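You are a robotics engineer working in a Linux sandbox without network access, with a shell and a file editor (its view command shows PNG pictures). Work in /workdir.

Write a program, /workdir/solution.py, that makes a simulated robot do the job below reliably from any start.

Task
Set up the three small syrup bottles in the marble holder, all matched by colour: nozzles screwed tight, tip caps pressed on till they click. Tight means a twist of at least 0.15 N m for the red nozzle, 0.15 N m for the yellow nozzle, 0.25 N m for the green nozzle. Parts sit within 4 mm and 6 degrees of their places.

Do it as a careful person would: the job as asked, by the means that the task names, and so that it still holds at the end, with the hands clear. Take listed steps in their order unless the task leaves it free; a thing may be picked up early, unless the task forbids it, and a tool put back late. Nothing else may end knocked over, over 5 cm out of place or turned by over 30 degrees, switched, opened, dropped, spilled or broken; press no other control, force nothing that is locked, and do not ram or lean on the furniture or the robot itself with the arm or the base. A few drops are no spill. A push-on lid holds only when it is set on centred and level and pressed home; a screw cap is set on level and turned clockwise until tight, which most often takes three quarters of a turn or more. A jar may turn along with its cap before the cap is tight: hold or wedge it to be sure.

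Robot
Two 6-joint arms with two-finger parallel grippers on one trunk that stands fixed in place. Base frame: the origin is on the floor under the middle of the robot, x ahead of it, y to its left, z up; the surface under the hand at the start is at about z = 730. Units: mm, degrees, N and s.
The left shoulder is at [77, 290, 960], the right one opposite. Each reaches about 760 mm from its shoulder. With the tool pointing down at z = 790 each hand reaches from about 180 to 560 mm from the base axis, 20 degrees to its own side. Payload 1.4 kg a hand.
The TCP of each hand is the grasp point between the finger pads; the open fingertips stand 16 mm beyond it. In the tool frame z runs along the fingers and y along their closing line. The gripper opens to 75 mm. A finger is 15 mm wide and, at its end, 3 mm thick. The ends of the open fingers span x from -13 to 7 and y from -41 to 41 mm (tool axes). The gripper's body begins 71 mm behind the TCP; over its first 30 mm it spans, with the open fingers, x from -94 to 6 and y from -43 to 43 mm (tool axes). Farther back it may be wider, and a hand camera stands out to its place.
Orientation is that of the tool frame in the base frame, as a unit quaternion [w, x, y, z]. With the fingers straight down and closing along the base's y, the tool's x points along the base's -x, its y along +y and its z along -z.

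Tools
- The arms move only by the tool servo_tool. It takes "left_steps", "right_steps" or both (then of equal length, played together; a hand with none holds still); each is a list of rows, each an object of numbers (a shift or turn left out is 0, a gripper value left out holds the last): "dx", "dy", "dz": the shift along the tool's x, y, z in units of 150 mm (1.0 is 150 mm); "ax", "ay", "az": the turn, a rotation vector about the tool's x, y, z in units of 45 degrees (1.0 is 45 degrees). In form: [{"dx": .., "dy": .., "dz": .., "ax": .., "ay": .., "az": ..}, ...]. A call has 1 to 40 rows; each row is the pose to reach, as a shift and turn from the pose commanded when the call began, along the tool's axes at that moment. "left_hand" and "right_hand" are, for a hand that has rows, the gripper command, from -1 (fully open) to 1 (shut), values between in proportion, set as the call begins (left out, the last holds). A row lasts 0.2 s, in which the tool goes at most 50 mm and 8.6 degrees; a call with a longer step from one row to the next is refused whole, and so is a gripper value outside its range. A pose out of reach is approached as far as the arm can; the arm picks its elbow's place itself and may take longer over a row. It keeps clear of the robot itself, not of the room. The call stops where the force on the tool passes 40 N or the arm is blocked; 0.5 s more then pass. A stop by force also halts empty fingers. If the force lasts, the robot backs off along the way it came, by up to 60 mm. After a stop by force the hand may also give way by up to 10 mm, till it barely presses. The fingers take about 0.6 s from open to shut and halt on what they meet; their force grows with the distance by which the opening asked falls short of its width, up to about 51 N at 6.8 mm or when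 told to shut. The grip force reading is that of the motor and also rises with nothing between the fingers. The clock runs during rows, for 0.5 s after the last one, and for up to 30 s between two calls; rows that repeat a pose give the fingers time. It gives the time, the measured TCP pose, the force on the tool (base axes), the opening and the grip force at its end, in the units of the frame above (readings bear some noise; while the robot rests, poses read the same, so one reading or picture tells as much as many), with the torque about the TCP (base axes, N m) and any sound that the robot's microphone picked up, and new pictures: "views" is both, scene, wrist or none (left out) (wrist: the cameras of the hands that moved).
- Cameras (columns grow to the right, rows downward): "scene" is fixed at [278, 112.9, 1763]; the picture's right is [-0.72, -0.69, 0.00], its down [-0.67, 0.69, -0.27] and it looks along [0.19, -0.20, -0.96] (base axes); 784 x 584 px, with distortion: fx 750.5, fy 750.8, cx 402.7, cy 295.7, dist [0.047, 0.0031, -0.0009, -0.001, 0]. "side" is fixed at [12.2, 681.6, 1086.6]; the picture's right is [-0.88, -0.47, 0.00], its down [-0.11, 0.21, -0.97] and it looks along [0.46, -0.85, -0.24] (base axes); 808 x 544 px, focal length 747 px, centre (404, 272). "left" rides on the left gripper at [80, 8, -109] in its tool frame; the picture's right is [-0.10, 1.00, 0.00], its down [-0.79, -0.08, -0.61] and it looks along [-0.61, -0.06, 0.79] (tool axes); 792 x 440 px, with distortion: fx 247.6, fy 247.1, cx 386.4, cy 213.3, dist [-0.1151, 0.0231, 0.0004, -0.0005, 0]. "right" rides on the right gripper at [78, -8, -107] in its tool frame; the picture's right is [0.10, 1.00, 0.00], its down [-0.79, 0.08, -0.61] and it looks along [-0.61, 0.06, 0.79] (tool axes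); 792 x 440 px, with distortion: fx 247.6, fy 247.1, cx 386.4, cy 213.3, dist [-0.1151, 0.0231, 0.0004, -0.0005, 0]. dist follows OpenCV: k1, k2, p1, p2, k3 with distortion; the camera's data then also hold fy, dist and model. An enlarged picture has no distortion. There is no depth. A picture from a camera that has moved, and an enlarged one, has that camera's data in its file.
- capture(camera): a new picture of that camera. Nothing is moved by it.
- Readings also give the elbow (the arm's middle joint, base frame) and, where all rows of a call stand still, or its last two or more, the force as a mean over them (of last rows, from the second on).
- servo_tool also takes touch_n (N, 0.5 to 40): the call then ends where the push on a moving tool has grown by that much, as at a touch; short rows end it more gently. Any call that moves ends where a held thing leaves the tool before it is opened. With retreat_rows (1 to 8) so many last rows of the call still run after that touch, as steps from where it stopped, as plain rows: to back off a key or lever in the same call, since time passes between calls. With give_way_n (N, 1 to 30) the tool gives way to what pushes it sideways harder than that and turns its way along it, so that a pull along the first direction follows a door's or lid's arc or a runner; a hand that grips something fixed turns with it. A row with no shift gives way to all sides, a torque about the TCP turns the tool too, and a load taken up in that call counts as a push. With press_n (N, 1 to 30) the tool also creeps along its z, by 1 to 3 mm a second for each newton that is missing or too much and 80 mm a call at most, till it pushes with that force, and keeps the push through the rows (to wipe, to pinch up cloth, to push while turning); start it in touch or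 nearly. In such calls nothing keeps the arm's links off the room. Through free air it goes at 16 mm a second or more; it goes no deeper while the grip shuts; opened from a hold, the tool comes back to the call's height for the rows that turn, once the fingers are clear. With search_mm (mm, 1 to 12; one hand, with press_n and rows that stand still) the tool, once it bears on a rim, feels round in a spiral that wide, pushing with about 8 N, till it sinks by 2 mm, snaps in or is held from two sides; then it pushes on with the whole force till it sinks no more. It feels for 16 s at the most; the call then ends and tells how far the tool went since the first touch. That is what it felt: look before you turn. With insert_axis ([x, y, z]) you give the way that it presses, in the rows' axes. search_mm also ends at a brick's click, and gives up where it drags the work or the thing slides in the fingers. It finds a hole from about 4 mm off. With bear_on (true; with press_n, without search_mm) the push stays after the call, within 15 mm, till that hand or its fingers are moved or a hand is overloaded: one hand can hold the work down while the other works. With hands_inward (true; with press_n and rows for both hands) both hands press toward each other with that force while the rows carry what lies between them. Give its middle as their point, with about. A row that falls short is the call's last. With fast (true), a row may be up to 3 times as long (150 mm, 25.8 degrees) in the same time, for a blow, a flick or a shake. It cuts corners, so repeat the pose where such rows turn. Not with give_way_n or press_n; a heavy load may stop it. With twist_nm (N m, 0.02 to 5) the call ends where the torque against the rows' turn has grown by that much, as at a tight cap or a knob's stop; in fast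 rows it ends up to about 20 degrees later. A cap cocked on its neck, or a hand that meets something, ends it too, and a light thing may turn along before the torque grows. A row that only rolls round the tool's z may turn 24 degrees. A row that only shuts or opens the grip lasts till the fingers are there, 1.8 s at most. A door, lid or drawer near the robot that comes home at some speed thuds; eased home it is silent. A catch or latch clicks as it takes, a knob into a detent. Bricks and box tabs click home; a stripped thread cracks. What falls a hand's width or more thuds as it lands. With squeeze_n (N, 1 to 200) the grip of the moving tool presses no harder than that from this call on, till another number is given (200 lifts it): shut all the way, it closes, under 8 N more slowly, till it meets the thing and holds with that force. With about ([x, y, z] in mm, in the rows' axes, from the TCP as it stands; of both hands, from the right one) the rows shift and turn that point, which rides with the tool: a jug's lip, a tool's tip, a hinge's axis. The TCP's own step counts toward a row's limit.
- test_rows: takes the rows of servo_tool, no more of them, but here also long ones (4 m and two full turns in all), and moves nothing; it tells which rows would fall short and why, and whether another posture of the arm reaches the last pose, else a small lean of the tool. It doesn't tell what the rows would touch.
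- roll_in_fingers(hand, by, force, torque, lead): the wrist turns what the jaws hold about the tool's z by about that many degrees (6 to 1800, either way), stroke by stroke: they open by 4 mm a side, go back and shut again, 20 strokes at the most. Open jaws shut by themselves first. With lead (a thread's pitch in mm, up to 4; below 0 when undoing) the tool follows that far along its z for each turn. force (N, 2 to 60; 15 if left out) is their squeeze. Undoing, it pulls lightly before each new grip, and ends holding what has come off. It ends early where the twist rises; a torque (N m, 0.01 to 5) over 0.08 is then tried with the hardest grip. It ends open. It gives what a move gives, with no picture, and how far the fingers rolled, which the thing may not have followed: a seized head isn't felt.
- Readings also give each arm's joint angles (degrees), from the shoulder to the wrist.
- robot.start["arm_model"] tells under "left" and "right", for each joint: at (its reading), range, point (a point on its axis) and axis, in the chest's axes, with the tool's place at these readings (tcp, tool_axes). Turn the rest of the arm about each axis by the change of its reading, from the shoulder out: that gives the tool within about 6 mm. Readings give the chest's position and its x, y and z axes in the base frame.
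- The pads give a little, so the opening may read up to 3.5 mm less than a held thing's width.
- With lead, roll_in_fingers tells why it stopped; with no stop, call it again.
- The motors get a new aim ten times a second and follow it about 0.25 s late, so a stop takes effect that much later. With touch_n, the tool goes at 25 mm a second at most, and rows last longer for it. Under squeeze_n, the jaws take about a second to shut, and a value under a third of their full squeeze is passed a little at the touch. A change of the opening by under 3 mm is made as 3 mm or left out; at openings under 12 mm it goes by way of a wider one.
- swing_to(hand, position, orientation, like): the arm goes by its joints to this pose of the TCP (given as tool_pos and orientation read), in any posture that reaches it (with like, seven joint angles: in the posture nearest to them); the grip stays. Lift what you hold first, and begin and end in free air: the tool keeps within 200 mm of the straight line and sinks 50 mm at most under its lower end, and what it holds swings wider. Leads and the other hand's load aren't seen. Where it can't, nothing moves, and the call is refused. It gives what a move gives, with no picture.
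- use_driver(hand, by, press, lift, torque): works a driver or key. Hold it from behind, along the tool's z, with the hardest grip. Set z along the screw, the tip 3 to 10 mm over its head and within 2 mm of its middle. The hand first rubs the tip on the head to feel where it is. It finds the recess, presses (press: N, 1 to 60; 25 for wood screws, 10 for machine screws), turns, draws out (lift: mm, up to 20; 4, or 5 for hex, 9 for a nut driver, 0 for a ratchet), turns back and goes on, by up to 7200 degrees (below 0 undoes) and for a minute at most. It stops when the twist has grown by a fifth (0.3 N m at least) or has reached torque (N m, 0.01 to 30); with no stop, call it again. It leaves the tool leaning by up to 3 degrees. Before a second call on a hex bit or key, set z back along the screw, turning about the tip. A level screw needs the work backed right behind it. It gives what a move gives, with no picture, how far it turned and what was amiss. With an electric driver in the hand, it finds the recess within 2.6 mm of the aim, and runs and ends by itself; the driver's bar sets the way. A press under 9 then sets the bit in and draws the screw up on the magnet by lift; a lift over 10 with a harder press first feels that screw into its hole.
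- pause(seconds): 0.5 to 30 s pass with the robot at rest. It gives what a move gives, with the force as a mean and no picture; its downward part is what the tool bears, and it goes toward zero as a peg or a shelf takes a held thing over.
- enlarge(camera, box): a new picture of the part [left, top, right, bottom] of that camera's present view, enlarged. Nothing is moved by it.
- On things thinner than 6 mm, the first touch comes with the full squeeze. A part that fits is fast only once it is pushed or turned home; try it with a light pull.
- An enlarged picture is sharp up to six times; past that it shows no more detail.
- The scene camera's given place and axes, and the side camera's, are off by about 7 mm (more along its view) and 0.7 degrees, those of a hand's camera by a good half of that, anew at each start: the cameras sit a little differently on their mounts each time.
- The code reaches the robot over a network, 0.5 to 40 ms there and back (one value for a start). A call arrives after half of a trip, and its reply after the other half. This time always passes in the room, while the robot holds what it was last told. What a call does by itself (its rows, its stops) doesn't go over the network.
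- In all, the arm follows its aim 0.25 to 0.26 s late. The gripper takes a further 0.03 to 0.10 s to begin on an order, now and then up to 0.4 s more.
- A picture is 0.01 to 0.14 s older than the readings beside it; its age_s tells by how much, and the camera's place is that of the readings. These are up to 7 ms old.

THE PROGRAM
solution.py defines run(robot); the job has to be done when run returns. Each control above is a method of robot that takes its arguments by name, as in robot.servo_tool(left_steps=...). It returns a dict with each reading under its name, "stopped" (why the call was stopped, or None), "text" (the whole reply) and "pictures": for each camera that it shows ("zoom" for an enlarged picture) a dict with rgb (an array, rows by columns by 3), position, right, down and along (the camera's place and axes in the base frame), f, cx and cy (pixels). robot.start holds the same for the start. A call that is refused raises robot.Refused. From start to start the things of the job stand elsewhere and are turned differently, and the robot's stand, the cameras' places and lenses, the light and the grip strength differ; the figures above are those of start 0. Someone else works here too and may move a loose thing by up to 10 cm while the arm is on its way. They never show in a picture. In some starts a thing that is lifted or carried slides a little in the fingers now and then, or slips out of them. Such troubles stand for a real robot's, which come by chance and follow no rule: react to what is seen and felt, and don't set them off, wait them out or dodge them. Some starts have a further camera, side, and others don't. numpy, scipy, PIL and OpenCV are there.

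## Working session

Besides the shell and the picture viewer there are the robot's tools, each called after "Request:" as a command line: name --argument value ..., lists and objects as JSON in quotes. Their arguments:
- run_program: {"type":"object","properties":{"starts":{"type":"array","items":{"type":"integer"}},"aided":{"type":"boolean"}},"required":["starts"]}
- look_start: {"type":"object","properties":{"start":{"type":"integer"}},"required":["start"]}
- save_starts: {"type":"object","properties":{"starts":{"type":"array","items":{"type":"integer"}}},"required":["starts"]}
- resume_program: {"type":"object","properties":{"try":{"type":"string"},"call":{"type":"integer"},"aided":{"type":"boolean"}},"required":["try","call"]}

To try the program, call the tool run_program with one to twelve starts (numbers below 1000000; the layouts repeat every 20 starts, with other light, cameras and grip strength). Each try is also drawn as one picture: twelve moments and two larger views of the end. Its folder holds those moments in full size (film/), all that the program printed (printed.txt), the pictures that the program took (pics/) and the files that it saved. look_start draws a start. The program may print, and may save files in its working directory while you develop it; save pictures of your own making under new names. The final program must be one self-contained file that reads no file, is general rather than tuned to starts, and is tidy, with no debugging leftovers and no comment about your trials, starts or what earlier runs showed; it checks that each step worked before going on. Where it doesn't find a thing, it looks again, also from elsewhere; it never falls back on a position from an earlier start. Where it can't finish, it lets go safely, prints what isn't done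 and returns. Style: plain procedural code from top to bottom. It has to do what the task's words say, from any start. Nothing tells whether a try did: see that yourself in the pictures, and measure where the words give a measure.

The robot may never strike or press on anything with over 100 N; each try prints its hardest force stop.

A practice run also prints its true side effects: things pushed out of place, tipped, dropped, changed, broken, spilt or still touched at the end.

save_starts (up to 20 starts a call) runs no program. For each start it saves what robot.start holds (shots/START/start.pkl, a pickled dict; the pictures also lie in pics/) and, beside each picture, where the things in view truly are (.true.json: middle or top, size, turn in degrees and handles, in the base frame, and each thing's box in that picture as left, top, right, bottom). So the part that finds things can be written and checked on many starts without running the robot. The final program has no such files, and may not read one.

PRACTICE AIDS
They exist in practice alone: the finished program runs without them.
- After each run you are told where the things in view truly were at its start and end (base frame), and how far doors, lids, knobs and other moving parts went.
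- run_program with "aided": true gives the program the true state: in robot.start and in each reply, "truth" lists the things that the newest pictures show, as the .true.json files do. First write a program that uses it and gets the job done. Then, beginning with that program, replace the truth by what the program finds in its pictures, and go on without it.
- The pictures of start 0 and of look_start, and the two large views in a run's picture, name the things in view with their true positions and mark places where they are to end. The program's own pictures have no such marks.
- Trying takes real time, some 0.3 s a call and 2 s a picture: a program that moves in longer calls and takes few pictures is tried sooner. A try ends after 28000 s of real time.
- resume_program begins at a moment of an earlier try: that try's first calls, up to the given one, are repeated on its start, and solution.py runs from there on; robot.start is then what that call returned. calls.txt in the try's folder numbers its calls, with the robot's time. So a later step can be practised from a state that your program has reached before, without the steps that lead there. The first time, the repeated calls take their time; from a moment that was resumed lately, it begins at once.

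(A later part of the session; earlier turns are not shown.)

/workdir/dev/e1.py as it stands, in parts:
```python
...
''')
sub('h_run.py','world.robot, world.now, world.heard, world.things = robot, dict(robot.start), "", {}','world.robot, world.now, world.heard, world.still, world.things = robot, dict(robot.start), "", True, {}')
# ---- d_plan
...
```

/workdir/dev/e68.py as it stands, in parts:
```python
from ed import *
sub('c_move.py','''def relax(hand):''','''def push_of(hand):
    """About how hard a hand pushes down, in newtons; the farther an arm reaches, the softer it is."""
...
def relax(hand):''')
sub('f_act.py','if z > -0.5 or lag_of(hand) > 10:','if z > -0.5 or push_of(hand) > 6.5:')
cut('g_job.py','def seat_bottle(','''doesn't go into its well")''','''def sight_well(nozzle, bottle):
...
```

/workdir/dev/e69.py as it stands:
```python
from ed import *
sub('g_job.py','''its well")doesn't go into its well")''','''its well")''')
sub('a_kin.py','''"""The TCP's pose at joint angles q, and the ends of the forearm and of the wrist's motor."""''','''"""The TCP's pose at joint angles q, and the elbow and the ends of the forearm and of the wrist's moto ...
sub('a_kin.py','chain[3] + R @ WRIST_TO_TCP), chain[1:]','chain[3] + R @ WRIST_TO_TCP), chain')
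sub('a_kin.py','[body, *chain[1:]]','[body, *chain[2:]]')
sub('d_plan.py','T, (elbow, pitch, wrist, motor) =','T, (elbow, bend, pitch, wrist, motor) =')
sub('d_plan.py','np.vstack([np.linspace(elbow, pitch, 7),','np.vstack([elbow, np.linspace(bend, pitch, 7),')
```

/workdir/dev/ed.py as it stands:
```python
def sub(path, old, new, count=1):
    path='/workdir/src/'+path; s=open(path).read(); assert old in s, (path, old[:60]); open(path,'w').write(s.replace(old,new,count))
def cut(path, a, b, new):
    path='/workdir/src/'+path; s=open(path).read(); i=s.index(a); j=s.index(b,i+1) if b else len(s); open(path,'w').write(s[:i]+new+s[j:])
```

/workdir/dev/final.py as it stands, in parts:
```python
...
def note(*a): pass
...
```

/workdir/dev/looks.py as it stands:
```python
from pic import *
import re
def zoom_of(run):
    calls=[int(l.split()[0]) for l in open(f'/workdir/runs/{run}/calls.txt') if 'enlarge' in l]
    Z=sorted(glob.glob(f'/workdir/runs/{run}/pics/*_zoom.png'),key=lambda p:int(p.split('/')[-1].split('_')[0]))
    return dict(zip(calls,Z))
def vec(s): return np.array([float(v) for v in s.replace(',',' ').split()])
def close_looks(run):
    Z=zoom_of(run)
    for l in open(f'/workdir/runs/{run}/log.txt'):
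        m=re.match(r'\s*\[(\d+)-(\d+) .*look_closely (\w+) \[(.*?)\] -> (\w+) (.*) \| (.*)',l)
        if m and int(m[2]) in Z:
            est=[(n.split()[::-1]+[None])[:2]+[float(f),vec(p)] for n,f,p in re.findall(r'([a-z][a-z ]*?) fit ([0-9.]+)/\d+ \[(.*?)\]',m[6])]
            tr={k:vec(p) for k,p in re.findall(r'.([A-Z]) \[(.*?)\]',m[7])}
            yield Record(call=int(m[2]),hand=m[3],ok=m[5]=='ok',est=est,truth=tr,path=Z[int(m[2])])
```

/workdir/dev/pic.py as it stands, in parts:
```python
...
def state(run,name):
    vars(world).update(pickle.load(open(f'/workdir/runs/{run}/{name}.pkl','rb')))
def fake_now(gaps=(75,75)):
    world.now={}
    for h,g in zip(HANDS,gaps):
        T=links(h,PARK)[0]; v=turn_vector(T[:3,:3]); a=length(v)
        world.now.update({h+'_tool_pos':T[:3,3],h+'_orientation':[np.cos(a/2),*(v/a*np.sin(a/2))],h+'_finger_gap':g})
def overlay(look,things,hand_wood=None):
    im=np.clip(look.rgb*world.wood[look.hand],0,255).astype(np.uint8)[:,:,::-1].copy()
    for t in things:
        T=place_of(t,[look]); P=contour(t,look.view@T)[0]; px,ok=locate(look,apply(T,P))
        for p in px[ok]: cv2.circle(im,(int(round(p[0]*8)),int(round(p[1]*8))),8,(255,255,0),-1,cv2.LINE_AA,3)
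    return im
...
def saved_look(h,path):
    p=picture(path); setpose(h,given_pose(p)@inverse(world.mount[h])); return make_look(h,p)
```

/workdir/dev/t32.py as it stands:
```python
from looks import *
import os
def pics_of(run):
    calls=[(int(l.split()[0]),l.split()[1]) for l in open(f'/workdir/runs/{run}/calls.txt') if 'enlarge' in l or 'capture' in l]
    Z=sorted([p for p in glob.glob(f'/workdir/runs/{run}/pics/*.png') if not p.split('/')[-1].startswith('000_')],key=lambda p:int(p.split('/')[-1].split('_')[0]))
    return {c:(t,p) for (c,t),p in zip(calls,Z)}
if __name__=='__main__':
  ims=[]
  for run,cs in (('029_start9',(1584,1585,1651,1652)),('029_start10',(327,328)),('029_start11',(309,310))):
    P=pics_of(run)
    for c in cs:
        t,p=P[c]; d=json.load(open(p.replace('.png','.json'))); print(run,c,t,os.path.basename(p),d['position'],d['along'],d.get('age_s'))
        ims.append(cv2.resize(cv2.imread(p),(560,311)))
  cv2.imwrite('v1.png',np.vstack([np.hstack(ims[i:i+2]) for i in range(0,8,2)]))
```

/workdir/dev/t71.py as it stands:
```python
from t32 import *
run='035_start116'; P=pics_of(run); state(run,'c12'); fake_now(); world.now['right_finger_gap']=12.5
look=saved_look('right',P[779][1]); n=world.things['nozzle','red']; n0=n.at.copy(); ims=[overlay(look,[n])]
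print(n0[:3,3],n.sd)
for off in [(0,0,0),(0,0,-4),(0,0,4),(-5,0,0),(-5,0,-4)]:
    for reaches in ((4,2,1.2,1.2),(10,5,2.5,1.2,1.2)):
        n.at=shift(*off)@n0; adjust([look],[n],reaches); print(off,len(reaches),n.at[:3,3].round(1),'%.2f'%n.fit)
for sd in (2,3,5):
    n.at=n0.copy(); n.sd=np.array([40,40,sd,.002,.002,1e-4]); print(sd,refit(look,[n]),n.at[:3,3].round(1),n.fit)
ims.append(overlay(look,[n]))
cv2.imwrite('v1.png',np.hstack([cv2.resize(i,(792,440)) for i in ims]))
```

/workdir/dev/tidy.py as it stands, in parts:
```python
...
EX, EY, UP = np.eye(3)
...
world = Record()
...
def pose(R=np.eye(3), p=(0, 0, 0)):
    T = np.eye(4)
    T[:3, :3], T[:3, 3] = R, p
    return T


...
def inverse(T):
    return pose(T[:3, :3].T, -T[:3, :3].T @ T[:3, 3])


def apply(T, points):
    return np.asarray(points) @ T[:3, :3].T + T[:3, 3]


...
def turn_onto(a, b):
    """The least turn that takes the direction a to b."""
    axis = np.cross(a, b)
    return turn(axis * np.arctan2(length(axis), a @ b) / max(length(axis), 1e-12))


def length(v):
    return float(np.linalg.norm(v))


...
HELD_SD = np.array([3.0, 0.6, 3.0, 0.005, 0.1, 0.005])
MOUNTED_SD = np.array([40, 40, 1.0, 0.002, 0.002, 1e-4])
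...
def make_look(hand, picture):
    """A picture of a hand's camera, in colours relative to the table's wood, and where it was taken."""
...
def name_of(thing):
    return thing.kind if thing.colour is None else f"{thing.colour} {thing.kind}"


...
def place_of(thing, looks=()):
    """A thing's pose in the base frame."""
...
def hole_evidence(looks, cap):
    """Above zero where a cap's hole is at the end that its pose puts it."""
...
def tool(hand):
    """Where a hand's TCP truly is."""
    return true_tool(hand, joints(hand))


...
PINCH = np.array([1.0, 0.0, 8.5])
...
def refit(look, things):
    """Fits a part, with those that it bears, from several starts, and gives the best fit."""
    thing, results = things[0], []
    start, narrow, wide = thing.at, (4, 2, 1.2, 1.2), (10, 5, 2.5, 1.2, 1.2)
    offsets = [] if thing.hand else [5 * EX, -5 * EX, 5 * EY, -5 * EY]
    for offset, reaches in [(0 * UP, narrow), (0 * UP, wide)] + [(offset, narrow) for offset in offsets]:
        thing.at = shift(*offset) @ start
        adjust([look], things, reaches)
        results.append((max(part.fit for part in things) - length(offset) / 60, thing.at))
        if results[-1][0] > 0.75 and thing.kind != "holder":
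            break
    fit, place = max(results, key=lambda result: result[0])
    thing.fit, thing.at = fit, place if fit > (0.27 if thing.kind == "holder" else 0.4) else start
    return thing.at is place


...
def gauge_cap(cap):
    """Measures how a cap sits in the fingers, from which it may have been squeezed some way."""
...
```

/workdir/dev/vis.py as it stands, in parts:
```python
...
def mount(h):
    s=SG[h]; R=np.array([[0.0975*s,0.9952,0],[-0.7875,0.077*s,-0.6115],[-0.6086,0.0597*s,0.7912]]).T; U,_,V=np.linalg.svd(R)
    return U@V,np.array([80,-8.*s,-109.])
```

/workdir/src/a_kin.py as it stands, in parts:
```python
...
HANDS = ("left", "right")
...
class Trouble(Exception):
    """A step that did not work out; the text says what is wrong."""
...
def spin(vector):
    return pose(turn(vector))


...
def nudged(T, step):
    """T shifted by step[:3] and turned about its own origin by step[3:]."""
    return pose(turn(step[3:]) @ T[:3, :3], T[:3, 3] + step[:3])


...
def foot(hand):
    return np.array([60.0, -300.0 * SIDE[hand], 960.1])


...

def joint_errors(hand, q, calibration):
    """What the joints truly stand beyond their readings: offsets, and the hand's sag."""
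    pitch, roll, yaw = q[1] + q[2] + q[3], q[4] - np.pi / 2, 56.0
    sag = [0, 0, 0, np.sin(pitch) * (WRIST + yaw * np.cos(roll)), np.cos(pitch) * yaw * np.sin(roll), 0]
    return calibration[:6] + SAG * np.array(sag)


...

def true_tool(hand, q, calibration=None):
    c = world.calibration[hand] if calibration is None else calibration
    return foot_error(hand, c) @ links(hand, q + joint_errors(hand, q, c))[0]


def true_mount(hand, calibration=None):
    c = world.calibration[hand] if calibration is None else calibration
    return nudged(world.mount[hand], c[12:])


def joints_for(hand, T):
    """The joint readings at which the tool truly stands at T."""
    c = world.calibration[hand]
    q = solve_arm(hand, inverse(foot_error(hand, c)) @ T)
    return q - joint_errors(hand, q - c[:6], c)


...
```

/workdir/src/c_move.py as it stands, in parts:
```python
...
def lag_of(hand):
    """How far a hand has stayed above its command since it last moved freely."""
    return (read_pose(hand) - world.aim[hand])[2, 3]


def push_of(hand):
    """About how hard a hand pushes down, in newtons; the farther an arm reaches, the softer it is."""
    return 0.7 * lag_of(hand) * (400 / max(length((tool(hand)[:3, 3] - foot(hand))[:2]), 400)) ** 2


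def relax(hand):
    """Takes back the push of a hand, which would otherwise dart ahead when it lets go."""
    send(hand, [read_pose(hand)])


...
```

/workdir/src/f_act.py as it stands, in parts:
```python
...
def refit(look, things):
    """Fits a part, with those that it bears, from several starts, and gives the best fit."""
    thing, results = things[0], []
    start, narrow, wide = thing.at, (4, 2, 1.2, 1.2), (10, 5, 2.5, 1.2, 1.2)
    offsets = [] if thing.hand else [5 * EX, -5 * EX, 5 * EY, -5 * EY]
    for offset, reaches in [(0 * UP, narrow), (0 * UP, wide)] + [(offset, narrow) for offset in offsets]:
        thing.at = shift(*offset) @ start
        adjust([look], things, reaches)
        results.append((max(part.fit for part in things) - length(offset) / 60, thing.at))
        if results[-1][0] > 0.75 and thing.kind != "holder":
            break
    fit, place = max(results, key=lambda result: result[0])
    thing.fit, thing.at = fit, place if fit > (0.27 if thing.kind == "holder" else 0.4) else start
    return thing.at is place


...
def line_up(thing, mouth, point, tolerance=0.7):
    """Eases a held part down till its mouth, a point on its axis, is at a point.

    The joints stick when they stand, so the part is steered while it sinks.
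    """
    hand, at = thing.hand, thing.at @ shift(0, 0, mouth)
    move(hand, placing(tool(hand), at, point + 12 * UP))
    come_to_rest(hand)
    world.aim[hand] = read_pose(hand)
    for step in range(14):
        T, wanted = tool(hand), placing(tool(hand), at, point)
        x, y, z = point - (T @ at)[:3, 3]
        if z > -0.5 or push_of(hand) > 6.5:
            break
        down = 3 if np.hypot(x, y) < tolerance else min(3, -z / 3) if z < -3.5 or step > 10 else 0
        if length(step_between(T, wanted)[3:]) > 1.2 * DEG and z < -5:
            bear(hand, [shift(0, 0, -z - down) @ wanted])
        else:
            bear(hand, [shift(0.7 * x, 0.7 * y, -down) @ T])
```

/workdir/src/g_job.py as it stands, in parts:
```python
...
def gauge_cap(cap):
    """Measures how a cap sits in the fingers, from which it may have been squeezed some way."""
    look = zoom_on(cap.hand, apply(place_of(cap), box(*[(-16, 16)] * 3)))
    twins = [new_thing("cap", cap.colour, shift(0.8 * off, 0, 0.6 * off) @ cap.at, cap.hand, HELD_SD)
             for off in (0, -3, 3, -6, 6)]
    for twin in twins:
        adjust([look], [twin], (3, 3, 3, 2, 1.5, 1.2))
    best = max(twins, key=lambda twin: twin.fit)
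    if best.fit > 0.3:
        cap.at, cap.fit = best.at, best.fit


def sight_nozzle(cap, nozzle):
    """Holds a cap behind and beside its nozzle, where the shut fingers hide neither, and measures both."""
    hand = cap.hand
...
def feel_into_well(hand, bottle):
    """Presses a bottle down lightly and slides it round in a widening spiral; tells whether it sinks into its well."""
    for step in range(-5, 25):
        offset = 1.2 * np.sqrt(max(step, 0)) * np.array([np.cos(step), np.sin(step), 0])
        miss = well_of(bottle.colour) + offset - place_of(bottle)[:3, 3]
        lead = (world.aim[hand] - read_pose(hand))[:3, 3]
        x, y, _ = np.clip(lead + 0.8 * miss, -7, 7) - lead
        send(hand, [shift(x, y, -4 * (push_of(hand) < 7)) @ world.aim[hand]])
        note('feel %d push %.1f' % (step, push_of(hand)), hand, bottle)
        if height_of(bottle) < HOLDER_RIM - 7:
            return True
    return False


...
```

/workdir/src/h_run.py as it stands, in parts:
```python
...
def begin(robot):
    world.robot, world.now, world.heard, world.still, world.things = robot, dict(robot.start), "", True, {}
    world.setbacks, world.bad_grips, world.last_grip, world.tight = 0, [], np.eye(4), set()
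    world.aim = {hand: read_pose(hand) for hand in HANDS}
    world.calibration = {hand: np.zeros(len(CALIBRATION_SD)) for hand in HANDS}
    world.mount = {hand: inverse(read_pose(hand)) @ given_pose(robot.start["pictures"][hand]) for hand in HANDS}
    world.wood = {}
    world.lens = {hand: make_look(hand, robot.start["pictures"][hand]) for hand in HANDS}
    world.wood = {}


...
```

View /workdir/dev/v1.png

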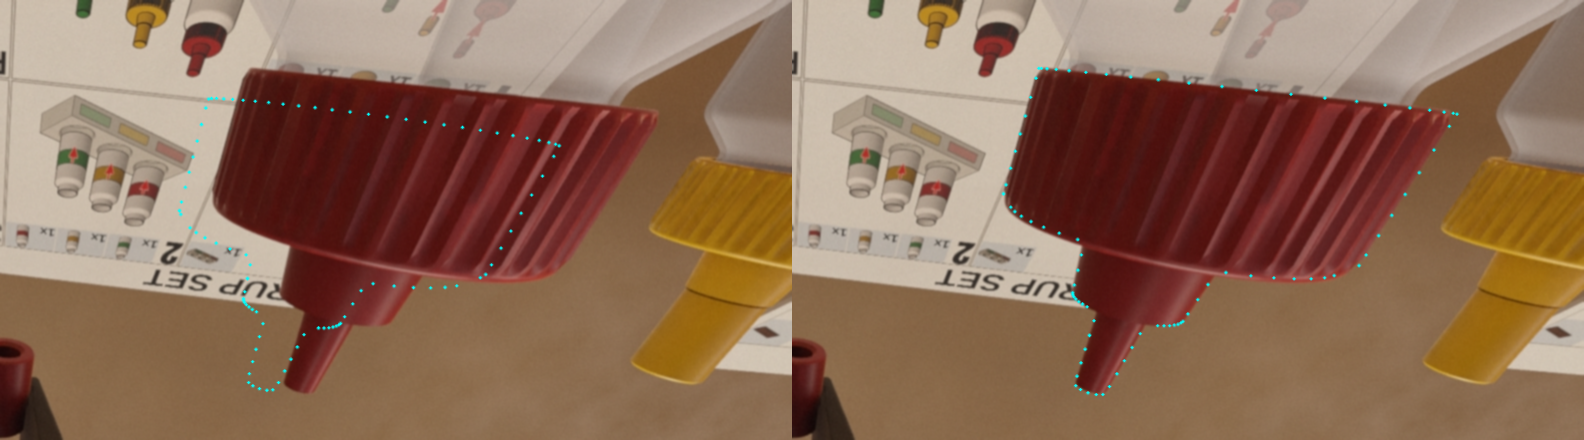

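```bash
cd /workdir/dev; cat > t72.py <<'E'
from t32 import *
import re
ims=[]
for run in ('035_start117','035_start116','035_start118','035_start119','034_start15','034_start13','034_start3','034_start12'):
    P=pics_of(run); cp=None; last=None
    for l in open(f'../runs/{run}/log.txt'):
        if l.startswith('checkpoint'): cp=l.split()[1]
        if ' look_closely ' in l: hand=l.split()[4]
        if 'hole_evidence' in l: ev0=l.split('->')[1].strip()
        m=re.match(r' *\*\[(\d+)\] sighted fit ([\d.]+) along (-?[\d.]+) q7 \S+ (\w+) cap',l)
        if m and last!=cp:
            last=cp; call=max(c for c in P if c<int(m.group(1))); col=m.group(4)
            state(run,cp); fake_now(); world.now[hand+'_finger_gap']=12.5
            look=saved_look(hand,P[call][1]); cap=world.things['cap',col]
            ax=look.tool[2,:3]*(1-EY); ax/=length(ax)
            cap.hand=hand; cap.sd=HELD_SD; cap.at=pose(turn_onto(UP,ax),PINCH+float(m.group(3))*ax)
            core.zoom_on=lambda *a:look; gauge_cap(cap)
            eye=apply(inverse(place_of(cap,[look])),look.eye[:3,3])
            print(run,call,hand,col,'before',ev0,'fit %.2f'%cap.fit,'slant %.2f'%(eye[2]/length(eye)),'evidence %.2f'%hole_evidence([look],cap))
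            if len(ims)<12: ims.append(cv2.resize(overlay(look,[cap]),(396,220)))
cv2.imwrite('v1.png',np.vstack([np.hstack(ims[i:i+4]) for i in (0,4,8)]))
E
timeout 200 python t72.py
```

```text
035_start117 249 left green before 0.0 fit 0.65 slant 0.92 evidence -4.00
035_start117 455 right green before 4.0 fit 0.75 slant -0.35 evidence 4.00
035_start117 720 right yellow before 4.0 fit 0.94 slant 0.94 evidence 4.00
035_start117 975 right red before 4.0 fit 0.81 slant -0.37 evidence 4.00
035_start116 242 right green before 3.8108108 fit 0.96 slant 0.88 evidence 4.00
035_start116 535 left yellow before 3.8841853 fit 1.00 slant 0.90 evidence 4.00
035_start116 848 right red before 4.0 fit 0.83 slant -0.39 evidence 4.00
035_start118 211 right red before 4.0 fit 0.99 slant 0.94 evidence 4.00
035_start118 462 right yellow before 3.97 fit 0.81 slant -0.48 evidence 4.00
035_start118 748 left green before 4.0 fit 0.86 slant 1.00 evidence 4.00
035_start119 251 right red before 4.0 fit 0.83 slant -0.41 evidence 4.00
035_start119 574 left yellow before 4.0 fit 0.77 slant -0.63 evidence 4.00
035_start119 873 right green before 4.0 fit 0.74 slant 0.90 evidence 4.00
034_start15 225 right green before 2.44 fit 0.78 slant -0.30 evidence 3.63
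034_start15 724 right yellow before 3.887975 fit 0.94 slant 0.92 evidence 4.00
034_start15 1045 right red before 2.27 fit 0.78 slant -0.41 evidence 4.00
034_start13 278 right green before 3.6471663 fit 0.70 slant 0.90 evidence 4.00
034_start13 528 right yellow before 3.7505963 fit 0.96 slant 0.92 evidence 4.00
034_start13 809 right red before 4.0 fit 0.94 slant 0.92 evidence 3.85
034_start3 218 right red before 4.0 fit 1.00 slant 0.94 evidence 4.00
034_start3 474 right yellow before 4.0 fit 0.78 slant -0.49 evidence 4.00
034_start3 776 right green before 4.0 fit 0.70 slant -0.51 evidence 4.00
034_start12 247 right green before 3.4985664 fit 0.73 slant 0.82 evidence 4.00
034_start12 491 right yellow before 4.0 fit 0.96 slant 0.93 evidence 3.95
034_start12 744 right red before 4.0 fit 0.77 slant -0.48 evidence 4.00
```

View /workdir/dev/v1.png

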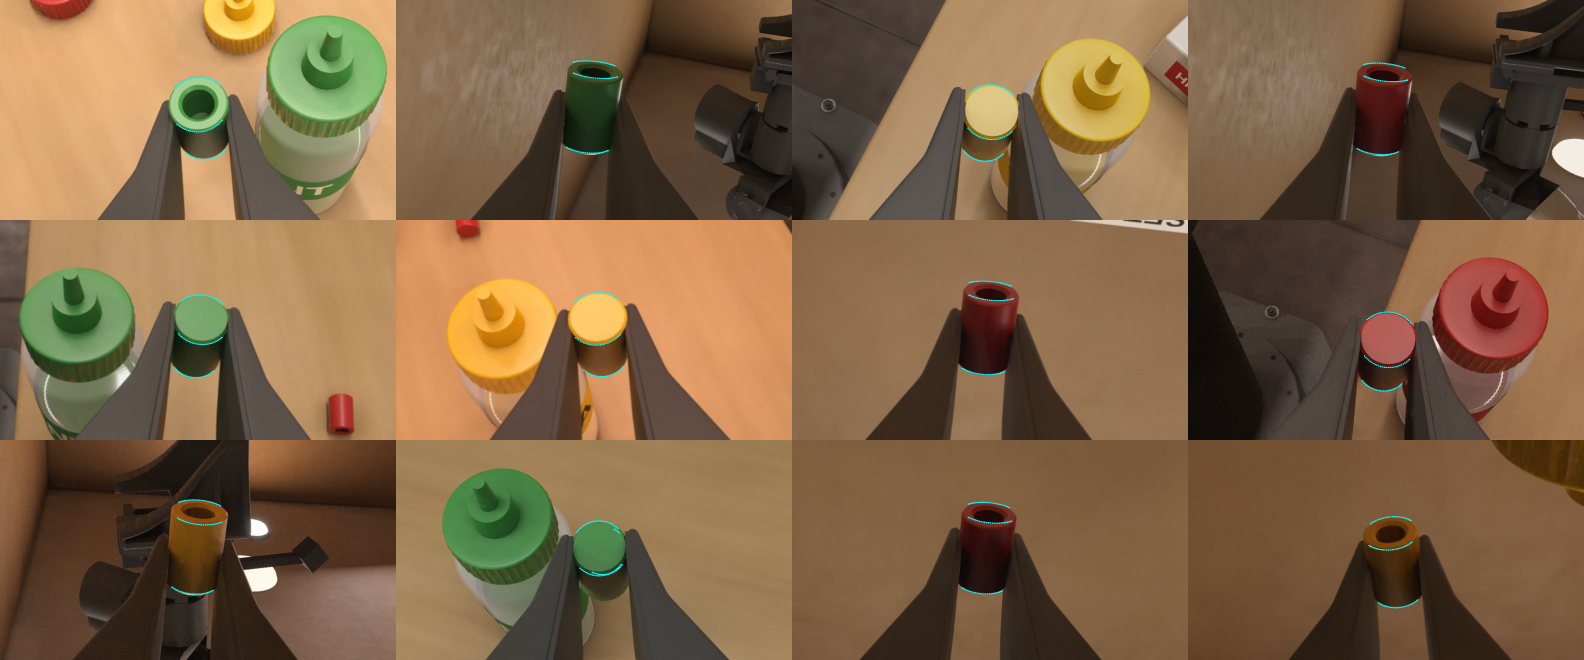

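```bash
cd /workdir/dev; cat > e73.py <<'E'
from ed import *
sub('f_act.py','''    for offset, reaches in [(0 * UP, narrow), (0 * UP, wide)] + [(offset, narrow) for offset in offsets]:
''','''    for reaches, offset in [(narrow, 0 * UP), (wide, 0 * UP), *product((narrow, wide), offsets)]:
        if len(results) == 6 and max(result[0] for result in results) > 0.5:
            break
''')
sub('g_job.py','''    """Measures how a cap sits in the fingers, from which it may have been squeezed some way."""''',
'''    """Measures how a cap sits in the fingers, and checks that its hole is at the expected end."""''')
sub('g_job.py','''        cap.at, cap.fit = best.at, best.fit
''','''        cap.at, cap.fit = best.at, best.fit
    if best.fit > 0.5 and hole_evidence([look], cap) < -3:
        cap.at, cap.origin = cap.at @ spin(EY * np.pi), cap.origin @ spin(EY * np.pi)
        raise Trouble(f"the {name_of(cap)} is held the wrong way up")
''')
cut('c_move.py','def push_of(hand):','def relax(hand):','''def strain_of(hand):
    """A hand's lag as it would be at a middling reach; the farther an arm reaches, the softer it is."""
    return lag_of(hand) * (400 / max(length((tool(hand)[:3, 3] - foot(hand))[:2]), 400)) ** 2


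''')
sub('f_act.py','push_of(hand) > 6.5','strain_of(hand) > 10')
sub('g_job.py','(push_of(hand) < 7)','(strain_of(hand) < 10)')
sub('g_job.py',"note('feel %d push %.1f' % (step, push_of(hand))","note('feel %d strain %.1f' % (step, strain_of(hand))")
sub('a_kin.py','def joint_errors(hand, q, calibration):','def joint_errors(q, calibration):')
sub('a_kin.py','joint_errors(hand, q, c)','joint_errors(q, c)')
sub('a_kin.py','joint_errors(hand, q - c[:6], c)','joint_errors(q - c[:6], c)')
sub('d_plan.py','joint_errors(hand, q, c)','joint_errors(q, c)')
sub('a_kin.py','''def true_tool(hand, q, calibration=None):
    c = world.calibration[hand] if calibration is None else calibration
''','''def true_tool(hand, q):
    c = world.calibration[hand]
''')
sub('a_kin.py','''def true_mount(hand, calibration=None):
    c = world.calibration[hand] if calibration is None else calibration
    return nudged(world.mount[hand], c[12:])''','''def true_mount(hand):
    return nudged(world.mount[hand], world.calibration[hand][12:])''')
sub('h_run.py','''    world.wood = {}
    world.lens = {hand: make_look(hand, robot.start["pictures"][hand]) for hand in HANDS}
    world.wood = {}
''','''    world.wood = dict.fromkeys(HANDS, 1.0)
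    world.lens = {hand: make_look(hand, robot.start["pictures"][hand]) for hand in HANDS}
    world.wood.clear()
''')
E
python e73.py; grep -n -E "true_tool\([^()]*,[^()]*,|true_mount\([^()]*,|joint_errors" ../src/*.py; sh build.sh; python final.py; timeout 100 python t71.py | tail -3; cat >> t71.py <<'E'
n.at=n0.copy(); n.sd=MOUNTED_SD; print('now',refit(look,[n]),n.at[:3,3].round(1),n.fit)
E
timeout 100 python t71.py | tail -1; sed -i 's/core.zoom_on=lambda \*a:look; gauge_cap(cap)/core.zoom_on=lambda *a:look; cap.origin=np.eye(4)\n            try: gauge_cap(cap)\n            except Trouble as e: print(e)/' t72.py; timeout 200 python t72.py | head -4
```

```text
../src/a_kin.py:137:def joint_errors(q, calibration):
../src/a_kin.py:150:    return foot_error(hand, c) @ links(hand, q + joint_errors(q, c))[0]
../src/a_kin.py:161:    return q - joint_errors(q - c[:6], c)
../src/d_plan.py:27:    T, (elbow, bend, pitch, wrist, motor) = links(hand, q + joint_errors(q, c))
unused in press_cap_on {'bottle'}
unused in seat_bottle {'cap'}
undefined set() lines 2126 longest 120
2 True [445.5 -54.5 833.7] 0.7674418604651163
3 True [445.5 -54.5 833.7] 0.7674418604651163
5 True [445.6 -54.5 833.7] 0.7790697674418605
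now True [445.6 -54.4 833.7] 0.6957364341085271
the green cap is held the wrong way up
035_start117 249 left green before 0.0 fit 0.65 slant -0.92 evidence 4.00
035_start117 455 right green before 4.0 fit 0.75 slant -0.35 evidence 4.00
035_start117 720 right yellow before 4.0 fit 0.94 slant 0.94 evidence 4.00
```

```bash
cd /workdir/dev; cat > e74.py <<'E'
from ed import *
sub('f_act.py','''        if len(results) == 6 and max(result[0] for result in results) > 0.5:
''','''        if reaches is wide and offset.any() and max(fit for fit, _ in results) > 0.5:
''')
sub('f_act.py','from several starts, and gives the best fit.','from several first guesses; tells whether it has been found.')
E
python e74.py; sh build.sh; python final.py; timeout 100 python t71.py | tail -1; timeout 250 python mock.py 0 ../runs/031_start6/c1.pkl 2>&1 | cut -c1-220; cp tidy.py ../solution.py; cp tidy.py tidy_036.py; cd ..; python -c "import solution"; grep -n -i -E "note\(|debug|trial|earlier|start [0-9]|print\(" solution.py
```

```text
unused in press_cap_on {'bottle'}
unused in seat_bottle {'cap'}
undefined set() lines 2126 longest 120
now True [445.6 -54.4 833.7] 0.6841085271317829
== ../runs/031_start6/c1.pkl holder [514.   8.] -10
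   green N:r t0 c7 h10 MOVE nozzle->(380,-240) B:l t-0 c7 h10 MOVE bottle->(360,-60) N:r t0 c11 h134 hold r arc5 c21 C:r t25 c14 h9 MOVE cap->(420,-220) C:r t-10 c17 lee13 N:r t40 c13 h50 | cpu 36 robot 251 
   yellow B:l t-0 c7 h10 MOVE bottle->(340,0) N:r t0 c11 h134 hold r arc6 c30 C:r t-5 c23 lee9 N:l t20 c11 h50 | cpu 29 robot 203 
   red B:l t-0 c5 h10 MOVE bottle->(360,60) N:r t0 c8 h10 MOVE nozzle->(300,-60) N:l t-0 c13 h134 hold l arc5 c21 C:r t-5 c16 lee15 N:l t-0 c8 h50 | cpu 26 robot 239 
650:    trials = np.zeros((9 ** 3, len(CALIBRATION_SD)))
651:    trials[:, 3:6] = box(*[np.linspace(-2.6, 2.6, 9)] * 3)
654:        best = sorted(trials, key=lambda x: 0.3 * x @ x - closeness(gaps([hand], x), 18).sum())[:5]
1096:    for trial, (cost, path) in enumerate(ways):
1105:        if best_cost < 20 + trial:
1124:    for trial in range(60):
1125:        up, down = (raised(q, (0, 30, 65)[trial % 3], UP + random.normal(0, trial // 15 / 8, 3) * (1 - UP))
1128:        if trial >= 3:
2116:            print(f"Setback: {trouble}")
2126:    print("Not done: " + "; ".join(undone) if undone else "Done: all three bottles are set up in the holder.")
```

Request:
run_program --starts '[120,129,130,134]'

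```text
start 120: the program ran to its end; ended at 1280 s after 868 calls; force stops 0; side effects: none; picture: runs/036_start120/film.png
truly, at the start (base frame, mm): syrup holder middle [516.0, 60.0, 748.0], turned 32.0 degrees; small hibiscus syrup bottle middle [348.0, 172.0, 790.0], turned -35.0 degrees; small tea syrup bottle middle [416.0, 265.0, 790.0], turned -103.0 degrees; small mint syrup bottle middle [537.0, 222.0, 790.0], turned -72.0 degrees; red nozzle middle [576.0, -260.0, 749.0], turned -46.0 degrees; red tip cap middle [484.0, -183.0, 737.0], turned -21.0 degrees; yellow nozzle middle [331.0, -96.0, 749.0], turned -42.0 degrees; yellow tip cap middle [565.0, -159.0, 737.0], turned -176.0 degrees; green nozzle middle [398.0, -132.0, 749.0], turned 95.0 degrees; green tip cap middle [457.0, -78.0, 737.0], turned 5.0 degrees; infuser basket middle [324.0, -485.0, 757.0], turned -90.0 degrees; little teapot middle [367.0, -580.0, 771.0], turned 0.0 degrees; little cup middle [377.0, -405.0, 755.0], turned -90.0 degrees; little teapot lid middle [427.0, -485.0, 746.0], turned -90.0 degrees; timer pillar middle [384.0, 385.0, 787.0], turned -90.0 degrees; thumb nut middle [312.0, 395.0, 738.0], turned -90.0 degrees
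truly, at the end (base frame, mm): syrup holder middle [516.0, 60.0, 748.0], turned 32.0 degrees; small hibiscus syrup bottle middle [454.0, 20.0, 798.0], turned -87.0 degrees; small tea syrup bottle middle [515.0, 60.0, 798.0], turned -159.0 degrees; small mint syrup bottle middle [579.0, 99.0, 798.0], turned 140.0 degrees; red nozzle middle [454.0, 20.0, 865.0], turned 126.0 degrees; red tip cap middle [454.0, 20.0, 882.0], turned -97.0 degrees; yellow nozzle middle [515.0, 60.0, 865.0], turned -121.0 degrees; yellow tip cap middle [515.0, 60.0, 882.0], turned -64.0 degrees; green nozzle middle [579.0, 99.0, 865.0], turned -53.0 degrees; green tip cap middle [579.0, 99.0, 882.0], turned -7.0 degrees; timer pillar middle [384.0, 455.0, 787.0], turned -90.0 degrees; timer pillar middle [384.0, 385.0, 787.0], turned -90.0 degrees; infuser basket middle [324.0, -485.0, 757.0], turned -90.0 degrees; thumb nut middle [312.0, 470.0, 738.0], turned -90.0 degrees; thumb nut middle [312.0, 395.0, 738.0], turned -90.0 degrees; little cup middle [377.0, -405.0, 755.0], turned -90.0 degrees
Setback: the right hand was stopped on its way: stopped in row 16 (right hand): the held thing left the tool; the commanded pose is now the measured one
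Done: all three bottles are set up in the holder.

start 129: the program ran to its end; ended at 1408 s after 924 calls; force stops 0; side effects: none; picture: runs/036_start129/film.png
truly, at the start (base frame, mm): syrup holder middle [672.0, -14.0, 748.0], turned -92.0 degrees; small hibiscus syrup bottle middle [451.0, 123.0, 790.0], turned -58.0 degrees; small tea syrup bottle middle [434.0, 268.0, 790.0], turned 106.0 degrees; small mint syrup bottle middle [571.0, 59.0, 790.0], turned -10.0 degrees; red nozzle middle [502.0, -210.0, 749.0], turned -84.0 degrees; red tip cap middle [374.0, -70.0, 737.0], turned 27.0 degrees; yellow nozzle middle [369.0, -16.0, 749.0], turned 46.0 degrees; yellow tip cap middle [574.0, -162.0, 737.0], turned 145.0 degrees; green nozzle middle [483.0, -107.0, 749.0], turned 104.0 degrees; green tip cap middle [576.0, -49.0, 737.0], turned -46.0 degrees; infuser basket middle [374.0, -485.0, 757.0], turned -90.0 degrees; little teapot middle [417.0, -580.0, 771.0], turned 0.0 degrees; little cup middle [427.0, -405.0, 755.0], turned -90.0 degrees; little teapot lid middle [477.0, -485.0, 746.0], turned -90.0 degrees; timer pillar middle [434.0, 455.0, 787.0], turned -90.0 degrees; thumb nut middle [362.0, 470.0, 738.0], turned -90.0 degrees
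truly, at the end (base frame, mm): syrup holder middle [672.0, -14.0, 748.0], turned -92.0 degrees; small hibiscus syrup bottle middle [676.0, 61.0, 798.0], turned -142.0 degrees; small tea syrup bottle middle [673.0, -13.0, 798.0], turned 41.0 degrees; small mint syrup bottle middle [670.0, -88.0, 798.0], turned -30.0 degrees; red nozzle middle [676.0, 61.0, 865.0], turned 157.0 degrees; red tip cap middle [676.0, 61.0, 882.0], turned 158.0 degrees; yellow nozzle middle [673.0, -13.0, 865.0], turned -120.0 degrees; yellow tip cap middle [673.0, -13.0, 882.0], turned -40.0 degrees; green nozzle middle [670.0, -88.0, 865.0], turned -90.0 degrees; green tip cap middle [670.0, -88.0, 882.0], turned -174.0 degrees; timer pillar middle [434.0, 455.0, 787.0], turned -90.0 degrees; infuser basket middle [374.0, -485.0, 757.0], turned -90.0 degrees; thumb nut middle [362.0, 470.0, 738.0], turned -90.0 degrees; timer pillar middle [434.0, 385.0, 787.0], turned -90.0 degrees; thumb nut middle [362.0, 395.0, 738.0], turned -90.0 degrees; little cup middle [427.0, -405.0, 755.0], turned -90.0 degrees
Setback: the yellow nozzle can't be taken the right way round
Done: all three bottles are set up in the holder.

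start 130: the program ran to its end; ended at 1422 s after 916 calls; force stops 0; side effects: none; picture: runs/036_start130/film.png
truly, at the start (base frame, mm): syrup holder middle [472.0, 47.0, 748.0], turned -9.0 degrees; small hibiscus syrup bottle middle [267.0, 165.0, 790.0], turned 133.0 degrees; small tea syrup bottle middle [352.0, 228.0, 790.0], turned -166.0 degrees; small mint syrup bottle middle [420.0, 161.0, 790.0], turned -88.0 degrees; red nozzle middle [300.0, -210.0, 749.0], turned 96.0 degrees; red tip cap middle [358.0, -212.0, 737.0], turned 104.0 degrees; yellow nozzle middle [399.0, -143.0, 749.0], turned -35.0 degrees; yellow tip cap middle [515.0, -161.0, 737.0], turned -14.0 degrees; green nozzle middle [385.0, -54.0, 749.0], turned 154.0 degrees; green tip cap middle [463.0, -83.0, 737.0], turned 120.0 degrees; little cup middle [327.0, -355.0, 755.0], turned -90.0 degrees; timer pillar middle [334.0, 435.0, 787.0], turned -90.0 degrees; infuser basket middle [274.0, -435.0, 757.0], turned -90.0 degrees; thumb nut middle [262.0, 445.0, 738.0], turned -90.0 degrees; little teapot lid middle [377.0, -435.0, 746.0], turned -90.0 degrees; peg board middle [334.0, 470.0, 747.0], turned -90.0 degrees
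truly, at the end (base frame, mm): syrup holder middle [472.0, 47.0, 748.0], turned -9.0 degrees; small hibiscus syrup bottle middle [399.0, 58.0, 798.0], turned 155.0 degrees; small tea syrup bottle middle [473.0, 47.0, 798.0], turned 145.0 degrees; small mint syrup bottle middle [545.0, 35.0, 798.0], turned -157.0 degrees; red nozzle middle [399.0, 58.0, 865.0], turned 21.0 degrees; red tip cap middle [399.0, 58.0, 882.0], turned -89.0 degrees; yellow nozzle middle [473.0, 47.0, 865.0], turned -111.0 degrees; yellow tip cap middle [473.0, 47.0, 882.0], turned -83.0 degrees; green nozzle middle [545.0, 35.0, 865.0], turned 58.0 degrees; green tip cap middle [545.0, 35.0, 882.0], turned -71.0 degrees; timer pillar middle [334.0, 435.0, 787.0], turned -90.0 degrees; timer pillar middle [334.0, 505.0, 787.0], turned -90.0 degrees; little teapot middle [317.0, -530.0, 771.0], turned 0.0 degrees; infuser basket middle [274.0, -435.0, 757.0], turned -90.0 degrees; thumb nut middle [262.0, 445.0, 738.0], turned -90.0 degrees; peg board middle [334.0, 470.0, 747.0], turned -90.0 degrees
Setback: the right hand was stopped: stopped in row 7 (right hand): the arm was blocked; the commanded pose is now the measured one
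Setback: the yellow cap keeps changing its place
Done: all three bottles are set up in the holder.

start 134: the program ran to its end; ended at 1596 s after 1015 calls; force stops 0; side effects: none; picture: runs/036_start134/film.png
truly, at the start (base frame, mm): syrup holder middle [503.0, 109.0, 748.0], turned -83.0 degrees; small hibiscus syrup bottle middle [295.0, 203.0, 790.0], turned -6.0 degrees; small tea syrup bottle middle [458.0, 424.0, 790.0], turned 45.0 degrees; small mint syrup bottle middle [281.0, 126.0, 790.0], turned -122.0 degrees; red nozzle middle [427.0, -65.0, 749.0], turned -110.0 degrees; red tip cap middle [212.0, -45.0, 737.0], turned -38.0 degrees; yellow nozzle middle [378.0, 48.0, 749.0], turned 1.0 degrees; yellow tip cap middle [408.0, -143.0, 737.0], turned -74.0 degrees; green nozzle middle [330.0, -17.0, 749.0], turned -38.0 degrees; green tip cap middle [494.0, -62.0, 737.0], turned -15.0 degrees; little teapot middle [267.0, -480.0, 771.0], turned 0.0 degrees; infuser basket middle [224.0, -385.0, 757.0], turned -90.0 degrees; little teapot lid middle [327.0, -385.0, 746.0], turned -90.0 degrees; little cup middle [277.0, -305.0, 755.0], turned -90.0 degrees; napkin middle [452.0, -454.0, 752.0], its own corners [[503.0, -363.0, 735.0], [450.0, -421.0, 731.0], [409.0, -532.0, 731.0], [485.0, -445.0, 760.0]], 17% lying open; timer pillar middle [284.0, 485.0, 787.0], turned -90.0 degrees
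truly, at the end (base frame, mm): syrup holder middle [503.0, 109.0, 748.0], turned -83.0 degrees; small hibiscus syrup bottle middle [493.0, 183.0, 798.0], turned -83.0 degrees; small tea syrup bottle middle [504.0, 110.0, 798.0], turned 54.0 degrees; small mint syrup bottle middle [513.0, 36.0, 798.0], turned 173.0 degrees; red nozzle middle [493.0, 183.0, 865.0], turned 145.0 degrees; red tip cap middle [493.0, 183.0, 882.0], turned -96.0 degrees; yellow nozzle middle [504.0, 110.0, 865.0], turned -38.0 degrees; yellow tip cap middle [504.0, 110.0, 882.0], turned -72.0 degrees; green nozzle middle [513.0, 36.0, 865.0], turned -108.0 degrees; green tip cap middle [513.0, 36.0, 882.0], turned 12.0 degrees; timer pillar middle [284.0, 485.0, 787.0], turned -90.0 degrees; little teapot middle [267.0, -480.0, 771.0], turned 0.0 degrees; infuser basket middle [224.0, -385.0, 757.0], turned -90.0 degrees; little teapot lid middle [327.0, -385.0, 746.0], turned -90.0 degrees; peg board middle [284.0, 520.0, 747.0], turned -90.0 degrees; thumb nut middle [212.0, 495.0, 738.0], turned -90.0 degrees
Setback: the left hand was stopped on its way: stopped in row 26 (left hand): the held thing left the tool; the commanded pose is now the measured one
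Setback: the right hand shut to 0.0 mm on the red cap
Done: all three bottles are set up in the holder.
```

```bash
cd /workdir; for s in 120 129 130 134; do echo == $s; cat runs/036_start$s/printed.txt; ls -l --time-style=full-iso runs/036_start$s/solution.py runs/036_start$s/film.png | awk '{print $7,$9}'; ls -lt --time-style=full-iso runs/036_start$s/pics | sed -n '2p;$p' | awk '{print $7,$9}'; done; uptime; ps aux --sort=-%cpu | head -5 | cut -c1-200
```

```text
== 120
Setback: the right hand was stopped on its way: stopped in row 16 (right hand): the held thing left the tool; the commanded pose is now the measured one
Done: all three bottles are set up in the holder.
00:00:00.000000000 runs/036_start120/film.png
07:58:19.423842589 runs/036_start120/solution.py
00:00:00.000000000 000_left.json
00:00:00.000000000 917_zoom.png
== 129
Setback: the yellow nozzle can't be taken the right way round
Done: all three bottles are set up in the holder.
00:00:00.000000000 runs/036_start129/film.png
07:58:22.750854424 runs/036_start129/solution.py
00:00:00.000000000 000_left.json
00:00:00.000000000 976_zoom.png
== 130
Setback: the right hand was stopped: stopped in row 7 (right hand): the arm was blocked; the commanded pose is now the measured one
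Setback: the yellow cap keeps changing its place
Done: all three bottles are set up in the holder.
00:00:00.000000000 runs/036_start130/film.png
07:58:19.172075977 runs/036_start130/solution.py
00:00:00.000000000 000_left.json
00:00:00.000000000 968_zoom.png
== 134
Setback: the left hand was stopped on its way: stopped in row 26 (left hand): the held thing left the tool; the commanded pose is now the measured one
Setback: the right hand shut to 0.0 mm on the red cap
Done: all three bottles are set up in the holder.
00:00:00.000000000 runs/036_start134/film.png
07:58:21.787508741 runs/036_start134/solution.py
00:00:00.000000000 000_left.json
00:00:00.000000000 998_right.png
 09:55:07 up 21:16,  0 users,  load average: 0.00, 0.01, 0.00
USER       PID %CPU %MEM    VSZ   RSS TTY      STAT START   TIME COMMAND
root         1  0.4  0.3  67696 14548 ?        S<Ll Dec26   5:08 /process_api --firecracker-init --addr 0.0.0.0:2024 --max-ws-buffer-size 32768 --block-local-connections --log-vsock-port 5002 --contro
root     10138  0.3  0.0      0     0 ?        I    09:17   0:06 [kdamond.0]
root     10134  0.0  0.0      0     0 ?        I    08:49   0:00 [kworker/0:1-events]
```

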